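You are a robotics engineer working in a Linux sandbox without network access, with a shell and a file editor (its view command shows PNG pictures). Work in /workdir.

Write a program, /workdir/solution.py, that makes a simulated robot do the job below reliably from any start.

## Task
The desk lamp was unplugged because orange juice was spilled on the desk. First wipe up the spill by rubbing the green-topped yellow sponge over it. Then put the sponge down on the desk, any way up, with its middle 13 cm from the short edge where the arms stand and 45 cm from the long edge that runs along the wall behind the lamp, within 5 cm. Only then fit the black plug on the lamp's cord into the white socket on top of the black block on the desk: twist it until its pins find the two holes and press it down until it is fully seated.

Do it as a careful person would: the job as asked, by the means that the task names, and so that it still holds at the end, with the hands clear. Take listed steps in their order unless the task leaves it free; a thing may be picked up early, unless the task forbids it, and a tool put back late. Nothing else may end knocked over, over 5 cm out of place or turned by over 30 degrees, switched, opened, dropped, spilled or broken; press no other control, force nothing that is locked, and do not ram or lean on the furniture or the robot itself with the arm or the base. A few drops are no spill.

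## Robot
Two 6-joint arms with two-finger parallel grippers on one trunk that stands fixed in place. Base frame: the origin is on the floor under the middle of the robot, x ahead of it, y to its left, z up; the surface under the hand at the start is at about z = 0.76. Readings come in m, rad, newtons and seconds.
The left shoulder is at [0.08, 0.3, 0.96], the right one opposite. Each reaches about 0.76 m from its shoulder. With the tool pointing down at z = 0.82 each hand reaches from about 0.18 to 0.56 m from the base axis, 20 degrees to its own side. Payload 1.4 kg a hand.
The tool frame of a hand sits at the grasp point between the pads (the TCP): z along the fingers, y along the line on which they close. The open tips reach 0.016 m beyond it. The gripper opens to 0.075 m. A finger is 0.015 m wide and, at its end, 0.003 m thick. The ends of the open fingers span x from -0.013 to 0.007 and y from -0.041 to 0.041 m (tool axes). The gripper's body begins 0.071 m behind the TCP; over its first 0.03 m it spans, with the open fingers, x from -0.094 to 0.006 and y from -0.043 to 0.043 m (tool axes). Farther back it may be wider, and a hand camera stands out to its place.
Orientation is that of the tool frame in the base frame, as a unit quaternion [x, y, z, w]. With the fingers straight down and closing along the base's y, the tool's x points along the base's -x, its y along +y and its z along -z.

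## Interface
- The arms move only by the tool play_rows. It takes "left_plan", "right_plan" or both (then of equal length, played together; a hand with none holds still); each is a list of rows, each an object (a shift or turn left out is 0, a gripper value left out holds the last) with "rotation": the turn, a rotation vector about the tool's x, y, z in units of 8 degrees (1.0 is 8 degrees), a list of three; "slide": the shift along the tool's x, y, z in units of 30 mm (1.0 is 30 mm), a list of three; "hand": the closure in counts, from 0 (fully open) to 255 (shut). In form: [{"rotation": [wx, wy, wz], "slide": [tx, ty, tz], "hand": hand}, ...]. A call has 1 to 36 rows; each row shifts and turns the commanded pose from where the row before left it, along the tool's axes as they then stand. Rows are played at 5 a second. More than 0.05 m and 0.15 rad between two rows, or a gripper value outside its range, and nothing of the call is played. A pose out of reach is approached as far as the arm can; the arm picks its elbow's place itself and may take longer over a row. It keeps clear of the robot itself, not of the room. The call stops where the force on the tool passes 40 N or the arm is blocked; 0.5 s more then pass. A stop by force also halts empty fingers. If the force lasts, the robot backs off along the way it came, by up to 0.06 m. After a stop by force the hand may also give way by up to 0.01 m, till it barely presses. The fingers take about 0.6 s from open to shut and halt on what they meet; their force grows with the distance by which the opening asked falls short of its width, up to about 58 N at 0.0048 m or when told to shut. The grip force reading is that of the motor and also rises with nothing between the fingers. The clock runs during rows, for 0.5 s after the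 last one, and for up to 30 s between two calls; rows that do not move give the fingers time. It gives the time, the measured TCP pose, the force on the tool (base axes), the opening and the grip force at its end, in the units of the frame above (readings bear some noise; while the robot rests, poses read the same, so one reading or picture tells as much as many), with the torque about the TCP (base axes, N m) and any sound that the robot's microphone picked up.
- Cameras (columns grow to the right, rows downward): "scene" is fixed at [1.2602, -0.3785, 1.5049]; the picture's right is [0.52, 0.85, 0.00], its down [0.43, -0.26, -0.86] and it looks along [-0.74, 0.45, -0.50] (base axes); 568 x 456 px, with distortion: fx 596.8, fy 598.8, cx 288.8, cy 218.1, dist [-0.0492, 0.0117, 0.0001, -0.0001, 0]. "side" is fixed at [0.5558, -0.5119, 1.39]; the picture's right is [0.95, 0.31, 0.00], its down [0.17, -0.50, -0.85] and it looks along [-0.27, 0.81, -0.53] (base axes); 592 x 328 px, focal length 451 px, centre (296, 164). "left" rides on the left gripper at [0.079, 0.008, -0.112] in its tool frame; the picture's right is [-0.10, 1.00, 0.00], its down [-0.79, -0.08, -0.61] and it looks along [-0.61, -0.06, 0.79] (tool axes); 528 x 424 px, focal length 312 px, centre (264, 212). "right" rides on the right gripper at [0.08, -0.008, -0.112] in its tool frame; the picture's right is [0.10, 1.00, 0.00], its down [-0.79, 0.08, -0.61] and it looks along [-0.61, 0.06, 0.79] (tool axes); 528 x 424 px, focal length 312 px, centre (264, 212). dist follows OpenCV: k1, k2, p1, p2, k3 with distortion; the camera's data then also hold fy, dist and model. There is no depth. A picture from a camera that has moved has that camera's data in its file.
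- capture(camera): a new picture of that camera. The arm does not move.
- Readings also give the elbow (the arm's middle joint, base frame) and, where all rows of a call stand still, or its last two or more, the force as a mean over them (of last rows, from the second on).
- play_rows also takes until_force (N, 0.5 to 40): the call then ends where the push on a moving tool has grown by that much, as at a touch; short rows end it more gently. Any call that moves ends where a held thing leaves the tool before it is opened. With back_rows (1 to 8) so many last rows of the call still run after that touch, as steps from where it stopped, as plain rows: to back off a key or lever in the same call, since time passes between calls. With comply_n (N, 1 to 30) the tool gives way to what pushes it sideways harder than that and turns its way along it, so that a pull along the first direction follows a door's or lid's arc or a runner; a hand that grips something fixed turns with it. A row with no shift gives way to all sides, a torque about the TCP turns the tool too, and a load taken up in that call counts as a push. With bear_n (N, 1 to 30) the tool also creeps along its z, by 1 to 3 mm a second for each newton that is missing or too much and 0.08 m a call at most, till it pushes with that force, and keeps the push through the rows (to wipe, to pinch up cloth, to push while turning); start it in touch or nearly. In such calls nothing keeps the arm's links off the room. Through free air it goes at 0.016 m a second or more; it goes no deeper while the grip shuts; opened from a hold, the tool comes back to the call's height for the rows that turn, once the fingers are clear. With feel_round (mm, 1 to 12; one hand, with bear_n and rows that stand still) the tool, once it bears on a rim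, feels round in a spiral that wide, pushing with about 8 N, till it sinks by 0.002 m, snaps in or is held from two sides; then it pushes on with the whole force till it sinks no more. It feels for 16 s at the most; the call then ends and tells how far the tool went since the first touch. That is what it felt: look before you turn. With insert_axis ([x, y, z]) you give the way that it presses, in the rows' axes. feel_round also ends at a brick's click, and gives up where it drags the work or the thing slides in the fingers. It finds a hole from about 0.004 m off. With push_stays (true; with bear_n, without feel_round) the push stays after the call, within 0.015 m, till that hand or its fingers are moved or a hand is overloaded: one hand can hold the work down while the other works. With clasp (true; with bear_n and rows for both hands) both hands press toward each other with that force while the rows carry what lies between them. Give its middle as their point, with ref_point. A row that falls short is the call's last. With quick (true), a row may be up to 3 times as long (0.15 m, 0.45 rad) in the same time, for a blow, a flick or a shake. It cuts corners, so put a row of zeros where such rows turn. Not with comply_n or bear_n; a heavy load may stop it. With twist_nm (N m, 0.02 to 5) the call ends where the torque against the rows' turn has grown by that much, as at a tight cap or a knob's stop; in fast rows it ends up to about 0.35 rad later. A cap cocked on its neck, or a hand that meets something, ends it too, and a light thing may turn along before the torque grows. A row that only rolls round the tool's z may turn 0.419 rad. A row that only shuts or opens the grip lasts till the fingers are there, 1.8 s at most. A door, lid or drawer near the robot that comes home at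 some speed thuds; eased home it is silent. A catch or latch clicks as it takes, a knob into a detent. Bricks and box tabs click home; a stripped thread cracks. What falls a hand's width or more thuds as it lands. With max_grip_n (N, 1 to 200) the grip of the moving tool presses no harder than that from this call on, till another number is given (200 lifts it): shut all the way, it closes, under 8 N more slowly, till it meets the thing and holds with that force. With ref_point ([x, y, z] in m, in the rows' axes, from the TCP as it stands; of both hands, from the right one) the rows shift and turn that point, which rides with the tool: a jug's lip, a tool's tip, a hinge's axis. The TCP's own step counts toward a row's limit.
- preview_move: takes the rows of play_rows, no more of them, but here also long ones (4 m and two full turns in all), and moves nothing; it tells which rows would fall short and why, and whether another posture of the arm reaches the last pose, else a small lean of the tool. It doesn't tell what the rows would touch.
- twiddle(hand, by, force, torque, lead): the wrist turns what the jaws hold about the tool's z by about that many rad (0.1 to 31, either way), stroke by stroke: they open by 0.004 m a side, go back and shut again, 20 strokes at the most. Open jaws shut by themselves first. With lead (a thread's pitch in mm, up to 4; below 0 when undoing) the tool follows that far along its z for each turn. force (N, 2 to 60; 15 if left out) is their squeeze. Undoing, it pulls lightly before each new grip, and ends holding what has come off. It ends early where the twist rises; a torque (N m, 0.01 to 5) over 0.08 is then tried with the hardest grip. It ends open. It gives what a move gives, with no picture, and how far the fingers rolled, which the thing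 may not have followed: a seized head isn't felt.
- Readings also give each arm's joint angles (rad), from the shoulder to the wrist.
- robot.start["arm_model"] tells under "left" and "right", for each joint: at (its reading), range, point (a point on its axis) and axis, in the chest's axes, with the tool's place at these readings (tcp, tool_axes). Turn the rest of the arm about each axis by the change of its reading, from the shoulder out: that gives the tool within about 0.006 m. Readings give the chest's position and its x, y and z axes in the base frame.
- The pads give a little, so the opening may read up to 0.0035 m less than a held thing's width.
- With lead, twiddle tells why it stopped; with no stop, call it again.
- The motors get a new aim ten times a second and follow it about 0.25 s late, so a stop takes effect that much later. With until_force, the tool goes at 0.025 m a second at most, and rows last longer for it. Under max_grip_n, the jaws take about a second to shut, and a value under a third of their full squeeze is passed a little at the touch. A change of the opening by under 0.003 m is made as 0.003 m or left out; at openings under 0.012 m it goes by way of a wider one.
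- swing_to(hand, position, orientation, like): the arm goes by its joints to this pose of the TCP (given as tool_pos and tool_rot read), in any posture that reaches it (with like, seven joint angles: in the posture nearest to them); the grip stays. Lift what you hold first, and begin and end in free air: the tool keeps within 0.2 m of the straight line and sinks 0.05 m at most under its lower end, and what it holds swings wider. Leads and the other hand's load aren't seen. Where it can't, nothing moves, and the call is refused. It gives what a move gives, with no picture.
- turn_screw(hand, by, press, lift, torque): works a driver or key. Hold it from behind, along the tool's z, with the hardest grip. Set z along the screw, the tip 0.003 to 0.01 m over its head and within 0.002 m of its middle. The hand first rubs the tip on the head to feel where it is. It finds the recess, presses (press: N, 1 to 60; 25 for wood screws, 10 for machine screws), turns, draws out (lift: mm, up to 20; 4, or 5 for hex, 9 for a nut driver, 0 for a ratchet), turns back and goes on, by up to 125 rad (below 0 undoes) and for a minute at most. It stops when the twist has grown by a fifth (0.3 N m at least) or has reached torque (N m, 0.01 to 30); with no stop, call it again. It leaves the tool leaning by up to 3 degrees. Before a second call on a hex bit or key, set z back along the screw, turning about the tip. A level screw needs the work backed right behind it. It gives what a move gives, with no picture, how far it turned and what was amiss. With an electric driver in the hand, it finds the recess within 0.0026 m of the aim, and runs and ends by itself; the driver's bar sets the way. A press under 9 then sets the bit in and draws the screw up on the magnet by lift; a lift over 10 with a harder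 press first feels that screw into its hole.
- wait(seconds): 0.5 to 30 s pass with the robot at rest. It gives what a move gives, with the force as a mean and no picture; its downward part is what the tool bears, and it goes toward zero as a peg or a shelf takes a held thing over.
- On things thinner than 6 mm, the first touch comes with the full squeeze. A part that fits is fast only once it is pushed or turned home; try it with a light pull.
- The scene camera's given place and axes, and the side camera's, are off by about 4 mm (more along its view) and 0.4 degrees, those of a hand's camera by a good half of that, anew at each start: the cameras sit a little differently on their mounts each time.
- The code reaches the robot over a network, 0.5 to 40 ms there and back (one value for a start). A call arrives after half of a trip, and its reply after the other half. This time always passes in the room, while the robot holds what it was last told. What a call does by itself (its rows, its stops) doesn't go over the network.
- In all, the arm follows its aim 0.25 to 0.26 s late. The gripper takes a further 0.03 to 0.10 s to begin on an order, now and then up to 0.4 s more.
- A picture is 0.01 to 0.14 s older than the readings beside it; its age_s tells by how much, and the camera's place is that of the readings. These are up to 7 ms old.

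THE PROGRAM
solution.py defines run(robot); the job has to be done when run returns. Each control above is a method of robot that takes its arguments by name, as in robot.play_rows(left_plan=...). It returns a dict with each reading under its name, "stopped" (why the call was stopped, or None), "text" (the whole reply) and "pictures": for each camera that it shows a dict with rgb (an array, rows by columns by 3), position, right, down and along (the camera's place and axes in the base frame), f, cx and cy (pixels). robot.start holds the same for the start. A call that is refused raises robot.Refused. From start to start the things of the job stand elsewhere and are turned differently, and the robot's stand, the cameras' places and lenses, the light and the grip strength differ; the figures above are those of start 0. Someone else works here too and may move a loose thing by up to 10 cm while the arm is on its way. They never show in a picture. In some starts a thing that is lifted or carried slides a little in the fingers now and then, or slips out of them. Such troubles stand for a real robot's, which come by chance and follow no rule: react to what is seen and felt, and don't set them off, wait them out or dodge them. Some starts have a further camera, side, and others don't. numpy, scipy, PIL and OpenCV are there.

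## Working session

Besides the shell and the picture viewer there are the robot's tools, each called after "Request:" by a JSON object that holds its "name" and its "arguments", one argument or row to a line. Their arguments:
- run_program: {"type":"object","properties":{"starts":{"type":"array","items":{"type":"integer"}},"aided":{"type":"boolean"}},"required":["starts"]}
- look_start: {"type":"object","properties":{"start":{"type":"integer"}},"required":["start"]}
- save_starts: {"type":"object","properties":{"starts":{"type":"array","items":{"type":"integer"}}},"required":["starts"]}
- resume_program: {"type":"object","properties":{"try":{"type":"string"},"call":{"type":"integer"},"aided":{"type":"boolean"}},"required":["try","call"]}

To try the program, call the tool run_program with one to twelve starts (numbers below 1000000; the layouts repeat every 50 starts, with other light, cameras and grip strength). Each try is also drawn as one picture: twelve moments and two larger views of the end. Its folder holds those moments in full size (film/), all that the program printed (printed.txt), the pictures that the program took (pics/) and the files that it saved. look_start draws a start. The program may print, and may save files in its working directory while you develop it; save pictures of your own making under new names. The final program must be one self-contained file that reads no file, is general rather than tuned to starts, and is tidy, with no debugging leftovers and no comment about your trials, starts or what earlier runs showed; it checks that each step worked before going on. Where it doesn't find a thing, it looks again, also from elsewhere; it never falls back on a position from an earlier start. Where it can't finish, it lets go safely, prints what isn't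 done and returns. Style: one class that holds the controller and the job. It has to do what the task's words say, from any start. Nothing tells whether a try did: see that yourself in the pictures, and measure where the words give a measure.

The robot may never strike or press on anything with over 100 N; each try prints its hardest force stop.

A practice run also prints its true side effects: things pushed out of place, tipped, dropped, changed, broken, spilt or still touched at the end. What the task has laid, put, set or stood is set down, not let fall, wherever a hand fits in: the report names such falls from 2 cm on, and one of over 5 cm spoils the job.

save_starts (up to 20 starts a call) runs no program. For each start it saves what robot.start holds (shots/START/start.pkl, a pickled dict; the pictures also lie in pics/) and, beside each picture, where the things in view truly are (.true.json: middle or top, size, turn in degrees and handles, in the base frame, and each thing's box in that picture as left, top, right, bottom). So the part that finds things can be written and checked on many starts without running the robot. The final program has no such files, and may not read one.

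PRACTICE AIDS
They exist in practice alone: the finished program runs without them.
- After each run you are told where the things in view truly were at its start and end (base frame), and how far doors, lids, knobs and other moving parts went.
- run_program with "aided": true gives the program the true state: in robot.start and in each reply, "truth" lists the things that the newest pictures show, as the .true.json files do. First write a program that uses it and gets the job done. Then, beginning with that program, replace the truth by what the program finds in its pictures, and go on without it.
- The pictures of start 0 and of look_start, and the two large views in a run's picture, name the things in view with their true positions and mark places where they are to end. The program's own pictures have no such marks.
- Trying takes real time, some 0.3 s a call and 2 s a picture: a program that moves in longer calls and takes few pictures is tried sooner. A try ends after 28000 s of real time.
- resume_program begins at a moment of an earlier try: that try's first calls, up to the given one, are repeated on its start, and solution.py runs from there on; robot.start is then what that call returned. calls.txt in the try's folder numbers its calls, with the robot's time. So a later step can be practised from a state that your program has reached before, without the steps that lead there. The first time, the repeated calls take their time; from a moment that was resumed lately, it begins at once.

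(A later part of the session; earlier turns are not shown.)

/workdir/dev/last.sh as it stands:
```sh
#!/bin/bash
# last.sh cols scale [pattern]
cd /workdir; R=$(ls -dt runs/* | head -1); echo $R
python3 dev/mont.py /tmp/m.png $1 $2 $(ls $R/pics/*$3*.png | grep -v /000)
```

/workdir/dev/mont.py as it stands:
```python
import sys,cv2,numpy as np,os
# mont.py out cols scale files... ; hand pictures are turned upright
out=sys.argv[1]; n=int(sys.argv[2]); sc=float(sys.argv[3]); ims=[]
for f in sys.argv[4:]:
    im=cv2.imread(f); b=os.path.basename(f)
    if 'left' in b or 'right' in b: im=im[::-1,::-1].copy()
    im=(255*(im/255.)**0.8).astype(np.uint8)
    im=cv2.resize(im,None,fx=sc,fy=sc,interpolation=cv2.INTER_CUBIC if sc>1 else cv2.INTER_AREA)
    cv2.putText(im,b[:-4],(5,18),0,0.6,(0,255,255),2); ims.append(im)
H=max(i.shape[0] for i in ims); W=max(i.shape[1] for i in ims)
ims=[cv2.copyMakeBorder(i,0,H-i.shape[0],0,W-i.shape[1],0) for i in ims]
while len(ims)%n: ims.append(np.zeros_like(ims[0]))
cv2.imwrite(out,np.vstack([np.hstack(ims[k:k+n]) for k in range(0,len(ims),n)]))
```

Request:
{"name": "run_program", "arguments": {
  "starts": [5],
  "aided": true
}}

```text
start 5: the program ran to its end; ended at 42 s after 48 calls; force stops 0; side effects: sponge was not pressed home; sponge was laid on the spill, not wiped over it; sponge was let fall 3 cm into its place; picture: runs/009_start5/film.png
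truly, at the start (base frame, m): sponge middle [0.38, 0.21, 0.776]; desk middle [1.185, -0.23, 0.38], turned 0.0 degrees; lamp plug middle [0.604, 0.177, 0.789], turned 103.0 degrees; desk socket middle [0.58, 0.33, 0.794], turned 0.0 degrees; coin middle [0.515, -0.19, 0.761], turned 50.0 degrees; coin middle [0.48, -0.235, 0.761], turned 150.0 degrees; magnifying glass middle [0.4, -0.31, 0.769], turned 12.0 degrees; coin middle [0.565, -0.175, 0.761], turned 100.0 degrees; coin middle [0.55, -0.23, 0.761], turned 0.0 degrees; note checker middle [0.68, 0.02, 0.804], turned 0.0 degrees
truly, at the end (base frame, m): sponge middle [0.411, 0.184, 0.776]; desk middle [1.185, -0.23, 0.38], turned 0.0 degrees; lamp plug middle [0.529, 0.202, 0.785], turned 107.0 degrees; desk socket middle [0.58, 0.33, 0.794], turned 0.0 degrees; lamp cord middle [0.686, 0.278, 0.785]; eraser middle [0.7, 0.185, 0.766], turned 25.0 degrees; note checker middle [0.68, 0.02, 0.804], turned 0.0 degrees; note checker switch middle [0.75, 0.036, 0.851], turned to -12.0 degrees (shut -12.0, open 12.0); socket block cord middle [0.58, 0.416, 0.538]; coin middle [0.515, -0.19, 0.761], turned 50.0 degrees; coin middle [0.48, -0.235, 0.761], turned 150.0 degrees; magnifying glass middle [0.4, -0.31, 0.769], turned 12.0 degrees; coin middle [0.565, -0.175, 0.761], turned 100.0 degrees; coin middle [0.55, -0.23, 0.761], turned 0.0 degrees; desk lamp switch middle [0.88, 0.319, 0.785], turned to 12.0 degrees (shut -12.0, open 12.0)
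truly, parts that move: note checker switch turns from -12 (shut) to 12 (open) degrees: -12 at the start, -12 to -12 on the way, -12 at the end; desk lamp switch turns from -12 (shut) to 12 (open) degrees: 12 at the start, 12 to 12 on the way, 12 at the end
0.06, -0.02] w 0.0324 0.1 
      plug [0.566, 0.193, 0.789] 115.0 15
still t 15.9 p [0.5581 0.1844 0.8098] az 55 lean 59 F [0.2, -0.4, 0.7] T [-0.05, 0.08, -0.04] w 0.0324 0.1 
      plug [0.566, 0.193, 0.789] 115.0 15
grip t 17.0 p [0.558  0.1845 0.8098] az 55 lean 59 F [-0.7, 1.0, 1.3] T [-0.03, 0.01, -0.01] w 0.0594 0.1 
      plug [0.567, 0.193, 0.788] 115.0 17
still t 19.1 p [0.558  0.1845 0.8098] az 55 lean 59 F [-1.0, 1.6, 1.1] T [-0.06, 0.0, -0.02] w 0.0594 0.1 
      plug [0.567, 0.193, 0.788] 115.0 17
back t 20.5 p [0.5267 0.1447 0.8219] az 55 lean 59 F [-3.8, 4.6, 0.5] T [-0.08, 0.04, -0.05] w 0.0594 0.0 
      plug [0.567, 0.193, 0.788] 115.0 17
      plug [0.567, 0.193, 0.788] 115.0 17
pre t 23.8 p [0.5099 0.203  0.8399] az -10 lean 59 F [0.3, -0.2, -3.3] T [0.01, -0.06, 0.07] w 0.0594 0.0 
      plug [0.567, 0.193, 0.788] 115.0 17
pre2 t 25.9 p [0.5303 0.1992 0.8113] az -10 lean 60 F [-4.9, 1.7, 4.8] T [0.1, 0.45, -0.12] w 0.0594 0.0 
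      plug [0.567, 0.193, 0.788] 115.0 17
in t 27.8 p [0.5617 0.1937 0.8129] az -10 lean 60 F [-5.5, 1.1, 4.1] T [-0.01, 0.31, 0.01] w 0.0594 0.1 
      plug [0.567, 0.193, 0.788] 115.0 18
grip t 29.1 p [0.562  0.1935 0.8133] az -10 lean 60 F [-4.2, 0.0, 4.0] T [0.06, 0.45, 0.07] w 0.0245 59.9 
      plug [0.567, 0.19, 0.789] 112.0 15
lift t 30.3 p [0.5582 0.1947 0.8285] az -10 lean 59 F [4.4, -1.9, -5.6] T [-0.01, -0.07, -0.01] w 0.0245 59.8 
      plug [0.562, 0.192, 0.802] 112.0 16
over t 32.0 p [0.5136 0.2014 0.8321] az -10 lean 60 F [4.4, -0.2, -1.6] T [0.01, 0.08, -0.02] w 0.0245 59.8 
      plug [0.519, 0.201, 0.806] 112.0 15
down t 34.0 p [0.5154 0.202  0.8135] az -10 lean 61 F [-3.4, 1.6, 5.2] T [0.08, 0.36, -0.03] w 0.0245 60.1 
      plug [0.521, 0.2, 0.789] 112.0 14
grip t 34.9 p [0.5146 0.202  0.8107] az -10 lean 60 F [-2.0, 1.2, 4.5] T [0.04, 0.33, -0.06] w 0.0324 0.1 
      plug [0.529, 0.202, 0.785] 107.0 32
still t 37.0 p [0.5146 0.202  0.8107] az -10 lean 60 F [-2.3, -0.2, 3.4] T [0.05, 0.35, -0.07] w 0.0324 0.0 
      plug [0.529, 0.202, 0.785] 107.0 32
grip t 38.2 p [0.5146 0.202  0.8107] az -10 lean 60 F [-1.7, 0.2, 3.2] T [0.01, 0.33, -0.05] w 0.0605 0.0 
      plug [0.529, 0.202, 0.785] 107.0 32
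still t 40.3 p [0.5146 0.202  0.8107] az -10 lean 60 F [-2.8, 1.0, 3.5] T [-0.02, 0.25, -0.06] w 0.0605 0.1 
      plug [0.529, 0.202, 0.785] 107.0 32
back t 41.6 p [0.4626 0.2103 0.8183] az -10 lean 59 F [3.2, 0.8, -4.0] T [0.01, 0.0, -0.09] w 0.0605 0.1 
      plug [0.529, 0.202, 0.785] 107.0 32
```

```bash
cd /workdir && dev/last.sh 5 0.68; cut -c1-150 $(ls -dt runs/* | head -1)/printed.txt | head -24
```

```text
runs/009_start5
      plug [0.604, 0.177, 0.789] 103.0 1
pre t 2.5 p [0.5498 0.1587 0.8406] az 20 lean 60 F [-4.1, 1.5, 2.2] T [-0.07, 0.12, -0.05] w 0.0601 0.0 
      plug [0.604, 0.177, 0.789] 103.0 1
pre2 t 4.7 p [0.5713 0.1645 0.8114] az 20 lean 60 F [-3.8, -0.2, 1.3] T [-0.01, 0.02, 0.1] w 0.0601 0.0 
      plug [0.604, 0.177, 0.789] 103.0 1
in t 6.5 p [0.5982 0.1751 0.8114] az 20 lean 60 F [-6.9, 2.0, 1.3] T [-0.06, -0.11, 0.11] w 0.0601 0.0 
      plug [0.604, 0.177, 0.789] 103.0 1
grip t 7.7 p [0.5985 0.1753 0.8116] az 20 lean 60 F [-4.4, 1.3, 2.3] T [0.02, -0.06, 0.02] w 0.0245 60.2 
      plug [0.604, 0.177, 0.79] 103.0 1
lift t 9.1 p [0.5955 0.177  0.8263] az 20 lean 59 F [-0.3, 0.3, -3.1] T [0.02, -0.08, 0.05] w 0.0245 59.8 
      plug [0.6, 0.179, 0.803] 103.0 2
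over t 10.8 p [0.555  0.1859 0.8321] az 55 lean 59 F [-0.2, -0.3, -0.8] T [-0.01, 0.05, -0.03] w 0.0245 59.7 
      plug [0.559, 0.191, 0.81] 138.0 1
down t 12.6 p [0.5573 0.184  0.8113] az 55 lean 59 F [-0.9, 1.0, 3.1] T [-0.03, 0.14, -0.04] w 0.0245 60.2 
      plug [0.562, 0.19, 0.79] 138.0 1
grip t 13.8 p [0.5581 0.1844 0.8098] az 55 lean 59 F [0.5, -0.1, 1.1] T [-0.04, 0.06, -0.02] w 0.0324 0.1 
      plug [0.566, 0.193, 0.789] 115.0 15
still t 15.9 p [0.5581 0.1844 0.8098] az 55 lean 59 F [0.2, -0.4, 0.7] T [-0.05, 0.08, -0.04] w 0.0324 0.1 
      plug [0.566, 0.193, 0.789] 115.0 15
grip t 17.0 p [0.558  0.1845 0.8098] az 55 lean 59 F [-0.7, 1.0, 1.3] T [-0.03, 0.01, -0.01] w 0.0594 0.1 
      plug [0.567, 0.193, 0.788] 115.0 17
still t 19.1 p [0.558  0.1845 0.8098] az 55 lean 59 F [-1.0, 1.6, 1.1] T [-0.06, 0.0, -0.02] w 0.0594 0.1 
      plug [0.567, 0.193, 0.788] 115.0 17
back t 20.5 p [0.5267 0.1447 0.8219] az 55 lean 59 F [-3.8, 4.6, 0.5] T [-0.08, 0.04, -0.05] w 0.0594 0.0 
```

View /tmp/m.png

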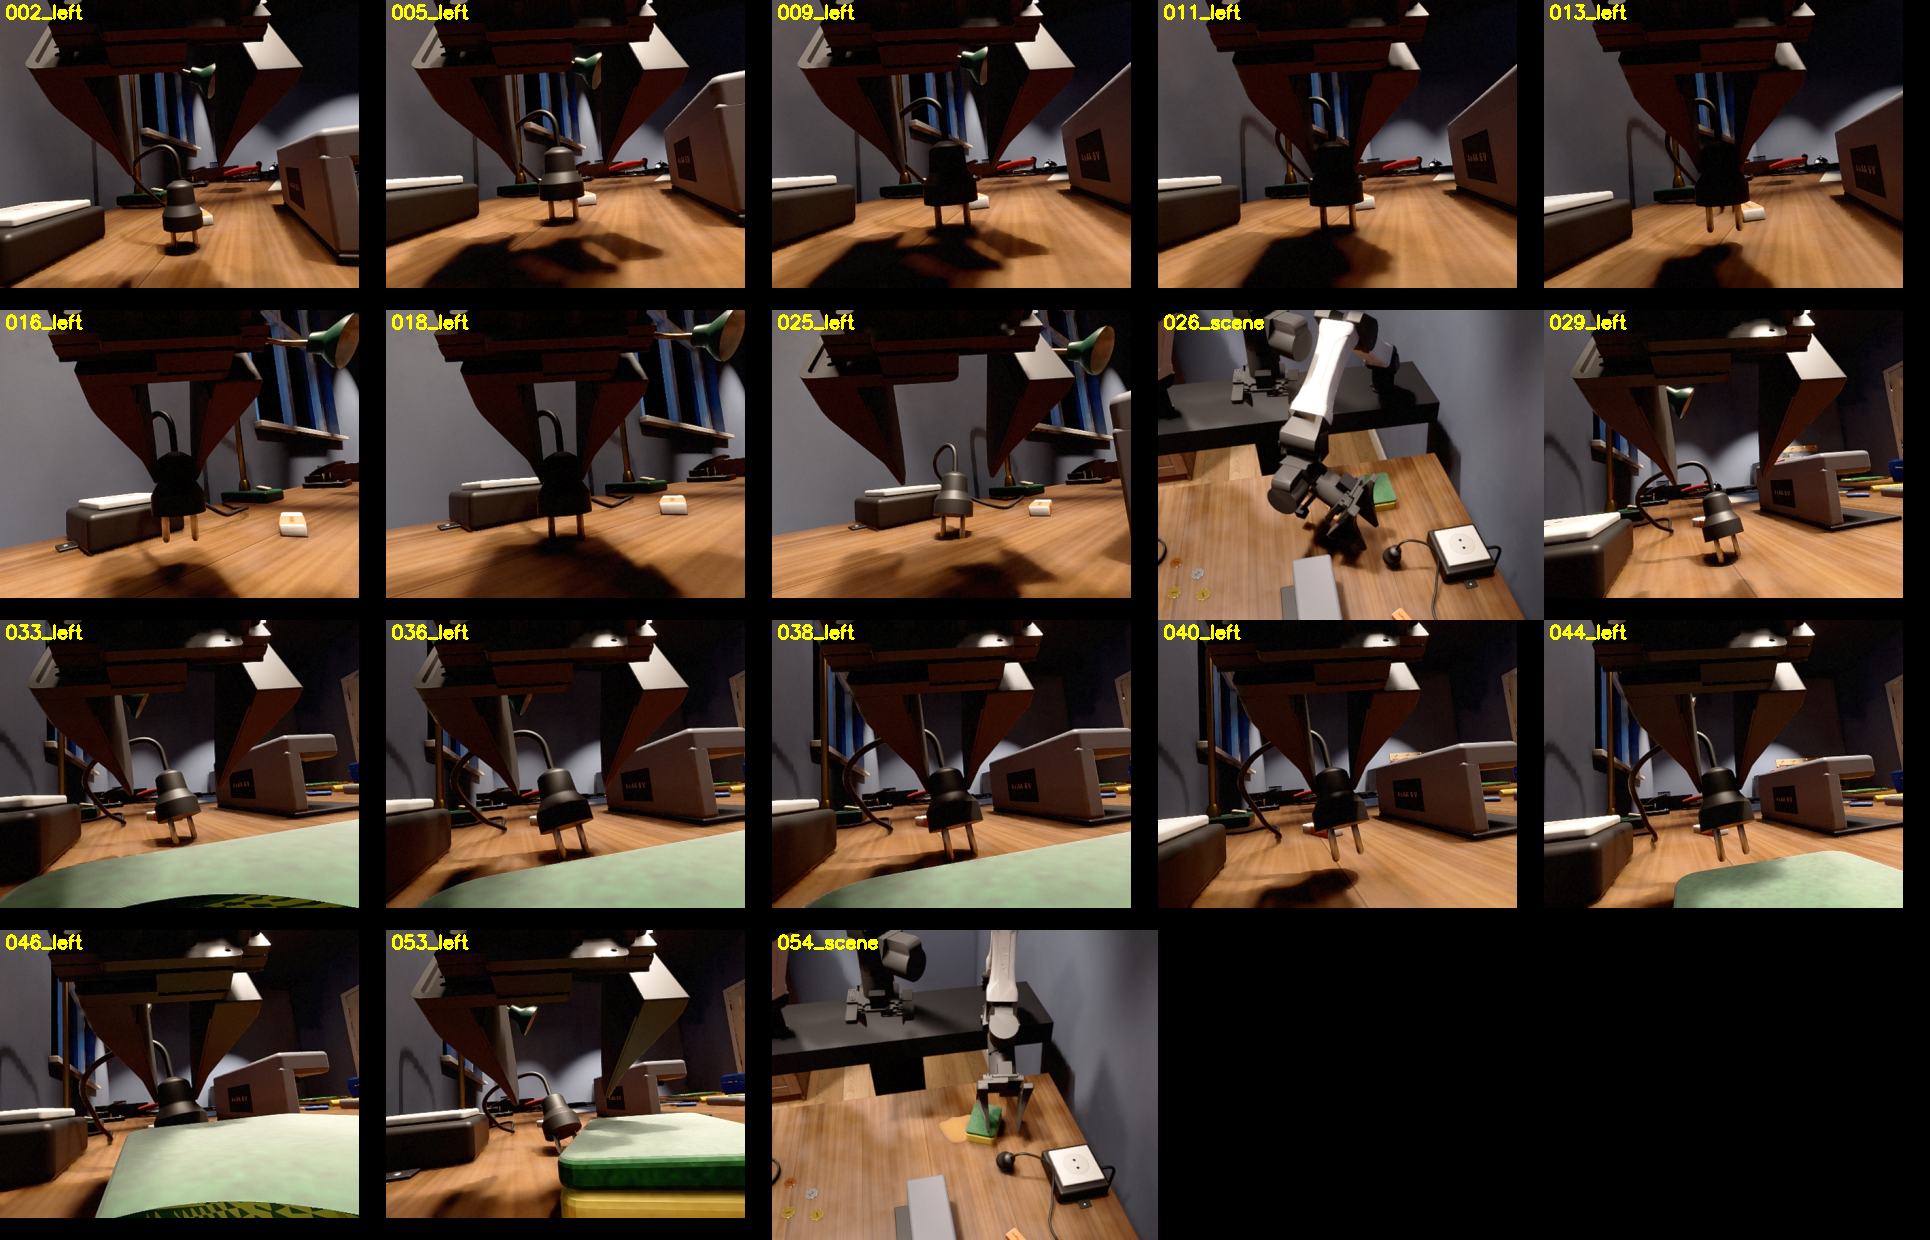

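```bash
cd /workdir && cat > /tmp/a.py <<'E'
import cv2,numpy as np
rows=[]
for side in ('left','right'):
  for ids in ([0,1,3,4,7,8],):
    r=[]
    for i in ids:
        im=cv2.imread(f'shots/{i}/pics/000_{side}.png')
        c=np.hstack([im[145:235,140:210],im[145:235,320:390]])
        r.append(cv2.resize((255*(c/255.)**0.7).astype(np.uint8),None,fx=4,fy=4,interpolation=cv2.INTER_NEAREST))
    rows+= [np.hstack(r[:3]),np.hstack(r[3:])][:2 if side=='left' else 1]
cv2.imwrite('/tmp/m.png',np.vstack(rows))
E
python3 /tmp/a.py
```

```text
(no output)
```

View /tmp/m.png

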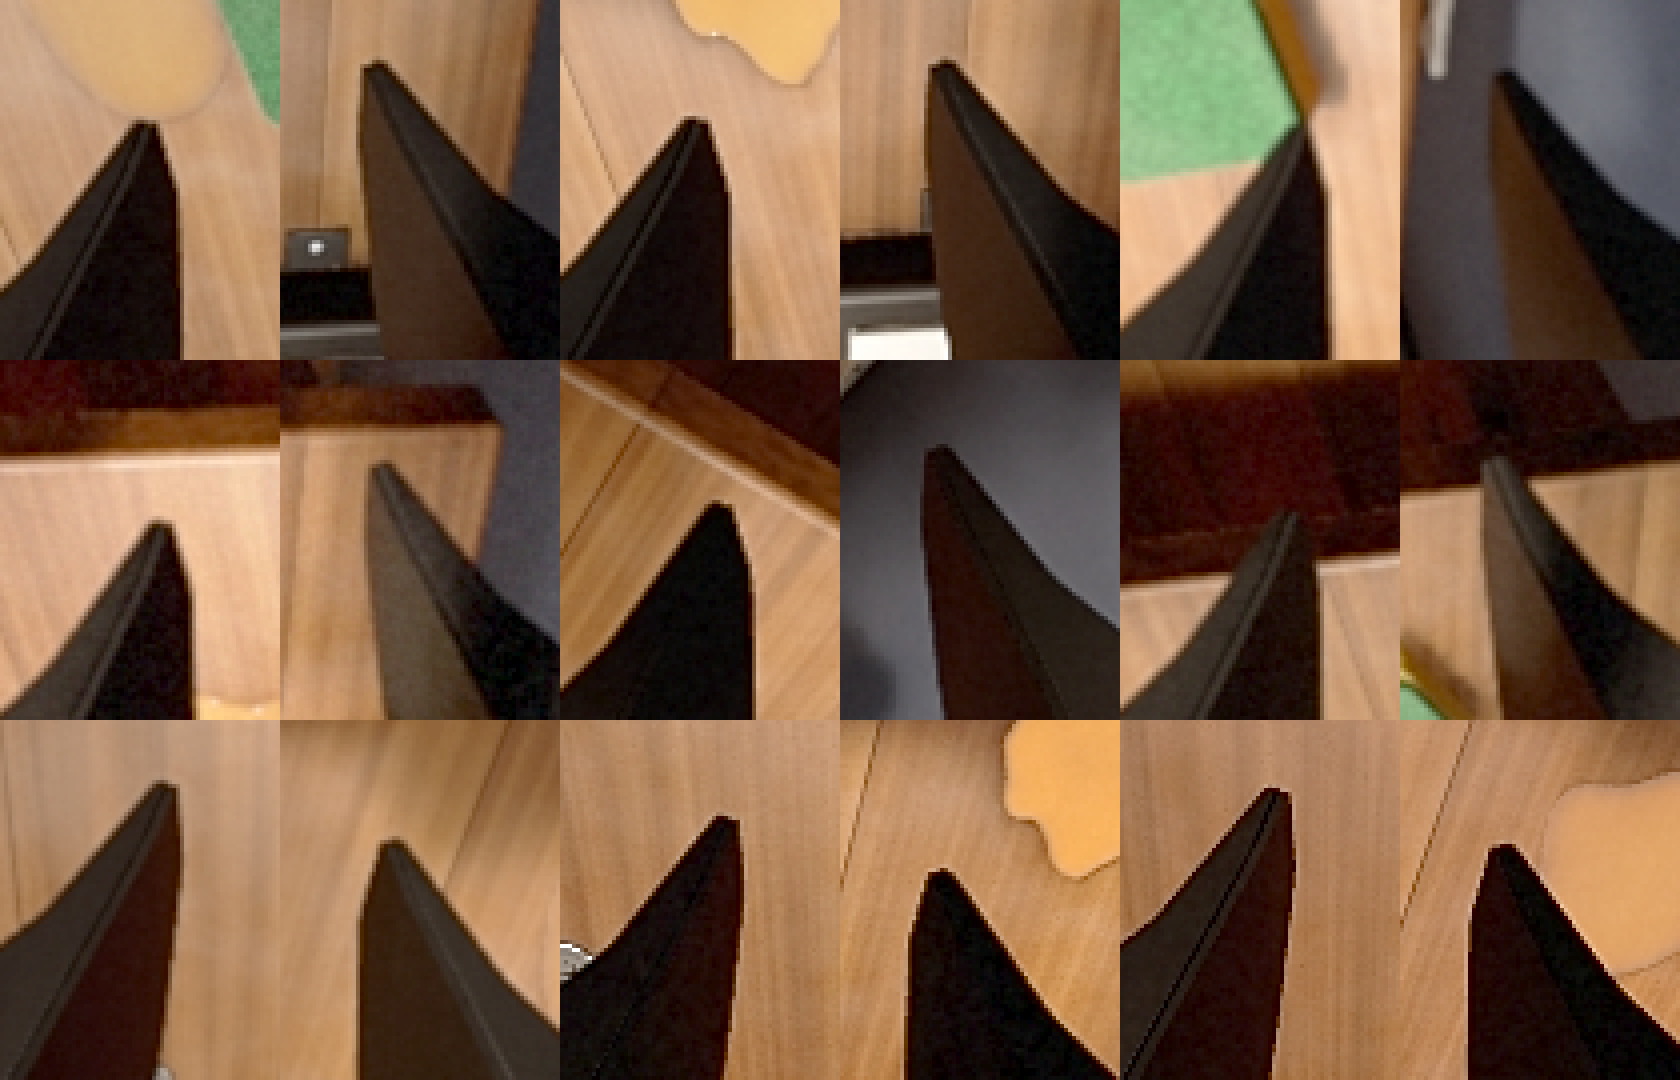

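```bash
cd /workdir && ls . src dev runs && cat src/a_head.py src/b_arm.py dev/devtools.py
```

```text
.:
dev
pics
runs
shots
solution.py
src
start0

dev:
base.py
devtools.py
e1.py
e2.py
e3.py
e4.py
e5.py
e6.py
kin.py
last.sh
mont.py
sheet.py
vis0.py

runs:
004_start5
005_start5
006_start5
007_start1
007_start5
008_start5
009_start5

src:
a_head.py
b_arm.py
"""Wipe up the spill, put the sponge away, and plug the desk lamp in."""

from types import SimpleNamespace as Record

import cv2
import numpy as np
from scipy.optimize import least_squares
from scipy.spatial.transform import Rotation

UP = np.array([0.0, 0.0, 1.0])
DESK_Z = 0.76

# The arm: link lengths, and the grasp point as seen from the wrist's yaw axis.
SHOULDER_OUT, UPPER_ARM, FOREARM, FOREARM_KINK, WRIST_LINK = 0.02, 0.264, 0.2522, 0.2402, 0.074
WRIST_TO_TCP = np.array([0.044, 0.0, 0.1663])
JOINTS = [0, 1, 3, 4, 5, 6]
FULL_OPENING = 0.075


class GiveUp(Exception):
    """A step of the job cannot be finished."""


def unit(v):
    v = np.asarray(v, float)
    return v / np.maximum(np.linalg.norm(v, axis=-1, keepdims=True), 1e-12)


def rot(vector):
    return cv2.Rodrigues(np.asarray(vector, float))[0]


def rotvec(matrix):
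    return Rotation.from_matrix(matrix).as_rotvec()


def heading(azimuth):
    return np.stack([np.cos(azimuth), np.sin(azimuth), np.zeros_like(azimuth, float)], -1)


def azimuth_of(v):
    return np.arctan2(v[..., 1], v[..., 0])


def wrap(angle, period=2 * np.pi):
    return (angle + period / 2) % period - period / 2


def leaning(azimuth, lean):
    """Tool axes with the fingers leaning from straight down toward an azimuth."""
    return rot(UP * azimuth) @ rot([0.0, np.pi - lean, 0.0])


class LampJob:
    def __init__(self, robot):
        self.robot = robot
        self.state = robot.start
        self.side = "left"
        self.aim = {side: self.read_pose(side) for side in ("left", "right")}
        self.joint_error = np.zeros(6)
        self.friction = np.array([0.006, 0.012, 0.012, 0.008, 0.008, 0.008])

    # ------------------------------------------------------------ kinematics

    def shoulder(self, side=None):
        point = self.robot.start["arm_model"][side or self.side]["point"][0]
        return np.array([point[0], point[1], 0.0]) + self.robot.start["chest position"]

    def forward(self, q):
        """The tool's position and axes at these joint angles."""
        mirror = 1.0 if self.side == "left" else -1.0
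        angles = np.array([q[1], q[1] + q[2] - FOREARM_KINK, q[1] + q[2] + q[3]])
        links = np.array([UPPER_ARM, FOREARM, WRIST_LINK])
        swing = rot(UP * -mirror * q[0])
        axes = (swing @ rot([0, angles[2], 0]) @ rot([-mirror * (q[4] - np.pi / 2), 0, 0])
                @ rot(UP * -mirror * q[5]))
        wrist = swing @ [SHOULDER_OUT + links @ np.sin(angles), 0, links @ np.cos(angles)]
        return self.shoulder() + wrist + axes @ WRIST_TO_TCP, axes

    def inverse(self, p, axes):
        """Joint angles for tool poses, and how far (rad) they stay from the joints' limits."""
        mirror = 1.0 if self.side == "left" else -1.0
        wrist = p - axes @ WRIST_TO_TCP - self.shoulder()
        swing = azimuth_of(wrist)
        out, across = heading(swing), heading(swing + np.pi / 2)
        x, z = axes[..., 0], axes[..., 2]
        sideways = np.clip((z * across).sum(-1), -1, 1)
        link = unit(z - sideways[..., None] * across)
        pitch = np.arctan2((link * out).sum(-1), link[..., 2]) % (2 * np.pi)
        r = (wrist * out).sum(-1) - SHOULDER_OUT - WRIST_LINK * np.sin(pitch)
        h = wrist[..., 2] - WRIST_LINK * np.cos(pitch)
        cosine = (r * r + h * h - UPPER_ARM ** 2 - FOREARM ** 2) / (2 * UPPER_ARM * FOREARM)
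        bend = np.arccos(np.clip(cosine, -1, 1))
        upper = np.arctan2(r, h) - np.arctan2(FOREARM * np.sin(bend), UPPER_ARM + FOREARM * np.cos(bend))
        unrolled = np.cross(across, link)
        roll = np.arctan2((np.cross(unrolled, x) * z).sum(-1), (unrolled * x).sum(-1))
        elbow = bend + FOREARM_KINK
        q = np.stack([-mirror * swing, upper, elbow, pitch - upper - elbow,
                      np.pi / 2 + mirror * np.arcsin(sideways), -mirror * roll], -1)
        limits = np.array(self.robot.start["arm_model"][self.side]["range"])[JOINTS]
        margin = np.minimum(q - limits[:, 0], limits[:, 1] - q).min(-1)
        return q, np.minimum(margin, np.where(cosine < 1, bend - 0.2, 0.8 - cosine))

    def read_pose(self, side=None):
        side = side or self.side
        return (np.array(self.state[side + "_tool_pos"]),
                Rotation.from_quat(self.state[side + "_tool_rot"]).as_matrix())

    def read_joints(self):
        return np.array(self.state[self.side + "_joint angles"])[JOINTS]

    def corrected(self, p, axes, q, error):
        """Where a pose that was read at joint angles q lies, given the joints' errors."""
        p0, axes0 = self.forward(q)
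        p1, axes1 = self.forward(q + error)
        turn = axes1 @ axes0.T
        return p1 + turn @ (p - p0), turn @ axes

    def pose(self):
        """The calibrated pose of the tool."""
        return self.corrected(*self.read_pose(), self.read_joints(), self.joint_error)

    def opening(self):
        return self.state[self.side + "_grip_width"]

    # ---------------------------------------------------------------- motion

    def play(self, poses, opening=None, **options):
        """Lead the commanded pose through these poses; tell whether all rows ran."""
        for first in range(0, len(poses), 36):
            part = poses[first:first + 36]
            rows, (p, axes) = [], self.aim[self.side]
            for p1, axes1 in part:
                rows.append({"slide": (axes.T @ (p1 - p) / 0.03).tolist(),
                             "rotation": (rotvec(axes.T @ axes1) / np.radians(8)).tolist()})
                if opening is not None:
                    rows[-1]["hand"] = int(round(255 * (1 - opening / FULL_OPENING)))
                p, axes = p1, axes1
            self.state = self.robot.play_rows(**{self.side + "_plan": rows}, **options)
            self.aim[self.side] = part[-1]
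            if self.state["stopped"]:
                self.aim[self.side] = self.read_pose()
                return False
        return True

    @staticmethod
    def line(start, end, step=0.03, turn=0.12):
        """Poses along the straight way from one pose to another."""
        shift, twist = end[0] - start[0], rotvec(end[1] @ start[1].T)
        count = max(1, int(np.ceil(max(np.linalg.norm(shift) / step, np.linalg.norm(twist) / turn))))
        return [(start[0] + shift * k / count, rot(twist * k / count) @ start[1])
                for k in range(1, count + 1)]

    def as_read(self, p, axes):
        """The pose that the readings show when the tool is truly at this one."""
        q, _ = self.inverse(p, axes)
        return self.corrected(p, axes, q, -self.joint_error)

    def move(self, p, axes=None, within=None, step=0.03, **options):
        """Go straight to a pose; with a tolerance, aim off until the soft joints are there."""
        goal = self.as_read(np.asarray(p, float), self.pose()[1] if axes is None else axes)
        if not self.play(self.line(self.aim[self.side], goal, step), **options):
            return False
        return within is None or self.settle(goal, within)

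    def settle(self, goal, within):
        for attempt in range(6):
            now, aim = self.read_pose(), self.aim[self.side]
            miss, twist = goal[0] - now[0], rotvec(goal[1] @ now[1].T)
            if np.linalg.norm(miss) < within:
                break
            gain = 1.0 if attempt == 0 else 0.8
            lead = aim[0] + gain * miss - goal[0]
            lead *= min(1.0, 0.02 / np.linalg.norm(lead))
            if not self.play(self.line(aim, (goal[0] + lead, rot(gain * twist) @ aim[1]))):
                return False
        return True

    def grip(self, opening, **options):
        self.play([self.aim[self.side]] * 2, opening, **options)

import pickle
class Dev(LampJob):
    def __init__(s,robot):
        super().__init__(robot); s.log=[]; s.truth=robot.start.get('truth')
    def show(s,tag=''):
        r=s.state; k=s.side; p,R=s.pose()
        print(tag,'t',r['time'],'p',np.round(p,4),'az %.0f lean %.0f'%(np.degrees(azimuth_of(R[:,1]))-90,np.degrees(np.arccos(-R[2,2]))),'F',r[k+'_wrist_force'],'T',r[k+'_ft_torque'],'w',r[k+'_grip_width'],r[k+'_grip_force'],(r['stopped'] or '')[:90])
        ex=[l for l in r['text'].split('\n') if not l.startswith(('left','right','time','chest','stopped'))]
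        if ex: print('     ',ex)
        s.truth=r.get('truth'); s.plug()
    def thing(s,n):
        for t in s.truth or []:
            if t['name']==n: return t
    def plug(s):
        t=s.thing('lamp plug')
        if t: print('      plug',t['centre'],t['yaw'],t['tilt'])
        return t
    def cap(s,c=None):
        q=s.robot.capture(camera=c or s.side); s.truth=q.get('truth'); s.log.append((s.state,q,s.pose())); return q
    def save(s): pickle.dump(s.log,open('log.pkl','wb'))
    def mv(s,tag,*a,**k): r=s.move(*a,**k); s.show(tag); return r
    def gr(s,*a,**k): s.grip(*a,**k); s.show('grip')
    def still(s,n=8): s.play([s.aim[s.side]]*n); s.show('still')
```

```bash
cd /workdir && cat dev/e6.py dev/vis0.py dev/mont.py dev/last.sh; cat shots/0/pics/000_scene.true.json | head -c 3000
```

```text
def run(robot):
    d=Dev(robot); D=np.radians; d.joint_error=D([0.69,0.42,-0.44,0.79,2.44,4.11])
    G=np.array([-0.001,0,0.006])
    def pick(az,ln):
        c=np.array(d.plug()['centre']); R=leaning(D(az),D(ln)); g=np.array([c[0],c[1],0.810])-R@G
        d.mv('pre',g-0.05*heading(D(az))+[0,0,0.03],R,within=0.004,opening=0.06); d.cap()
        d.mv('pre2',g-0.03*heading(D(az)),R,within=0.002,step=0.01); d.cap()
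        d.mv('in',g,R,within=0.002,step=0.01); d.cap()
        d.gr(0); d.cap()
        d.mv('lift',g+[0,0,0.025],R,step=0.01); d.cap()
    def put(xy,az,ln):
        R=leaning(D(az),D(ln)); g=np.array([xy[0],xy[1],0.810])-R@G
        d.mv('over',g+[0,0,0.02],R,within=0.003); d.cap()
        d.mv('down',g-[0,0,0.006],R,step=0.005); d.cap()
        d.gr(0.032); d.still(); d.gr(0.06); d.still()
        d.mv('back',g-0.05*heading(D(az))+[0,0,0.01],R,step=0.015); d.cap(); d.cap('scene')
    pick(20,60)
    put([0.56,0.19],55,60)
    pick(-10,60)
    put([0.52,0.20],-10,60)
    d.save()
import numpy as np, cv2
from scipy.spatial.transform import Rotation as Rot
from scipy.optimize import least_squares
def rot(v): return cv2.Rodrigues(np.asarray(v,float))[0]
def rotvec(R): return Rot.from_matrix(R).as_rotvec()
class View:
    def __init__(s,pic):
        s.rgb=np.asarray(pic['rgb']).astype(np.float32); s.p=np.array(pic['position'],float)
        s.R=Rot.from_matrix(np.c_[pic['right'],pic['down'],pic['along']]).as_matrix()
        s.f=np.array([pic['f'],pic.get('fy',pic['f'])]); s.c=np.array([pic['cx'],pic['cy']])-0.5
        s.k=np.array(pic.get('dist',[0]*5),float)
        s.grey=s.rgb.mean(2)
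    def project(s,X):
        q=(np.asarray(X)-s.p)@s.R; u=q[...,:2]/np.maximum(q[...,2:],1e-3)
        r2=np.minimum((u*u).sum(-1,keepdims=True),1.0)
        return u*(1+r2*(s.k[0]+r2*s.k[1]))*s.f+s.c
def sample(im,uv):
    uv=np.asarray(uv,np.float32); f=uv.reshape(-1,2); n=len(f); pad=(-n)%1024
    f=np.vstack([f,np.zeros((pad,2),np.float32)]).reshape(-1,1024,2)
    o=cv2.remap(im,f,None,cv2.INTER_LINEAR,borderMode=cv2.BORDER_REPLICATE)
    return o.reshape((-1,)+im.shape[2:])[:n].reshape(uv.shape[:-1]+im.shape[2:])
import sys,cv2,numpy as np,os
# mont.py out cols scale files... ; hand pictures are turned upright
out=sys.argv[1]; n=int(sys.argv[2]); sc=float(sys.argv[3]); ims=[]
for f in sys.argv[4:]:
    im=cv2.imread(f); b=os.path.basename(f)
    if 'left' in b or 'right' in b: im=im[::-1,::-1].copy()
    im=(255*(im/255.)**0.8).astype(np.uint8)
    im=cv2.resize(im,None,fx=sc,fy=sc,interpolation=cv2.INTER_CUBIC if sc>1 else cv2.INTER_AREA)
    cv2.putText(im,b[:-4],(5,18),0,0.6,(0,255,255),2); ims.append(im)
H=max(i.shape[0] for i in ims); W=max(i.shape[1] for i in ims)
ims=[cv2.copyMakeBorder(i,0,H-i.shape[0],0,W-i.shape[1],0) for i in ims]
while len(ims)%n: ims.append(np.zeros_like(ims[0]))
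cv2.imwrite(out,np.vstack([np.hstack(ims[k:k+n]) for k in range(0,len(ims),n)]))
#!/bin/bash
# last.sh cols scale [pattern]
cd /workdir; R=$(ls -dt runs/* | head -1); echo $R
python3 dev/mont.py /tmp/m.png $1 $2 $(ls $R/pics/*$3*.png | grep -v /000)
{"time_s": 0.0, "things": [{"name": "sponge", "centre": [0.393, 0.258, 0.776], "corners": [[0.416, 0.307, 0.763], [0.357, 0.298, 0.777], [0.37, 0.209, 0.789], [0.429, 0.218, 0.763]], "top_z": 0.792, "box": [303, 240, 353, 278]}, {"name": "desk", "centre": [1.185, -0.18, 0.38], "size": [1.87, 1.26, 0.76], "yaw": 0.0, "tilt": 0, "foot_top_z": [0.0, 0.76], "box": [-13, 215, 590, 458]}, {"name": "lamp plug", "centre": [0.614, 0.177, 0.789], "size": [0.036, 0.036, 0.059], "yaw": 6.0, "tilt": 4, "foot_top_z": [0.759, 0.82], "box": [352, 309, 372, 337]}, {"name": "desk socket", "centre": [0.58, 0.38, 0.794], "size": [0.084, 0.084, 0.022], "yaw": 0.0, "tilt": 0, "foot_top_z": [0.783, 0.805], "box": [402, 257, 461, 294]}, {"name": "coin", "centre": [0.48, -0.185, 0.761], "size": [0.024, 0.024, 0.002], "yaw": 150.0, "tilt": 0, "foot_top_z": [0.76, 0.762], "box": [141, 359, 156, 370]}, {"name": "magnifying glass", "centre": [0.4, -0.26, 0.769], "size": [0.19, 0.083, 0.018], "yaw": 12.0, "tilt": 0, "foot_top_z": [0.76, 0.778], "handles": [[0.353, -0.27, 0.769]], "box": [64, 321, 132, 386]}, {"name": "coin", "centre": [0.515, -0.14, 0.761], "size": [0.024, 0.024, 0.002], "yaw": 50.0, "tilt": 0, "foot_top_z": [0.76, 0.762], "box": [173, 362, 187, 373]}, {"name": "coin", "centre": [0.565, -0.125, 0.761], "size": [0.024, 0.024, 0.002], "yaw": 100.0, "tilt": 0, "foot_top_z": [0.76, 0.762], "box": [193, 376, 208, 388]}, {"name": "coin", "centre": [0.55, -0.18, 0.761], "size": [0.024, 0.024, 0.002], "yaw": 0.0, "tilt": 0, "foot_top_z": [0.76, 0.762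], "box": [159, 383, 174, 395]}]}
```

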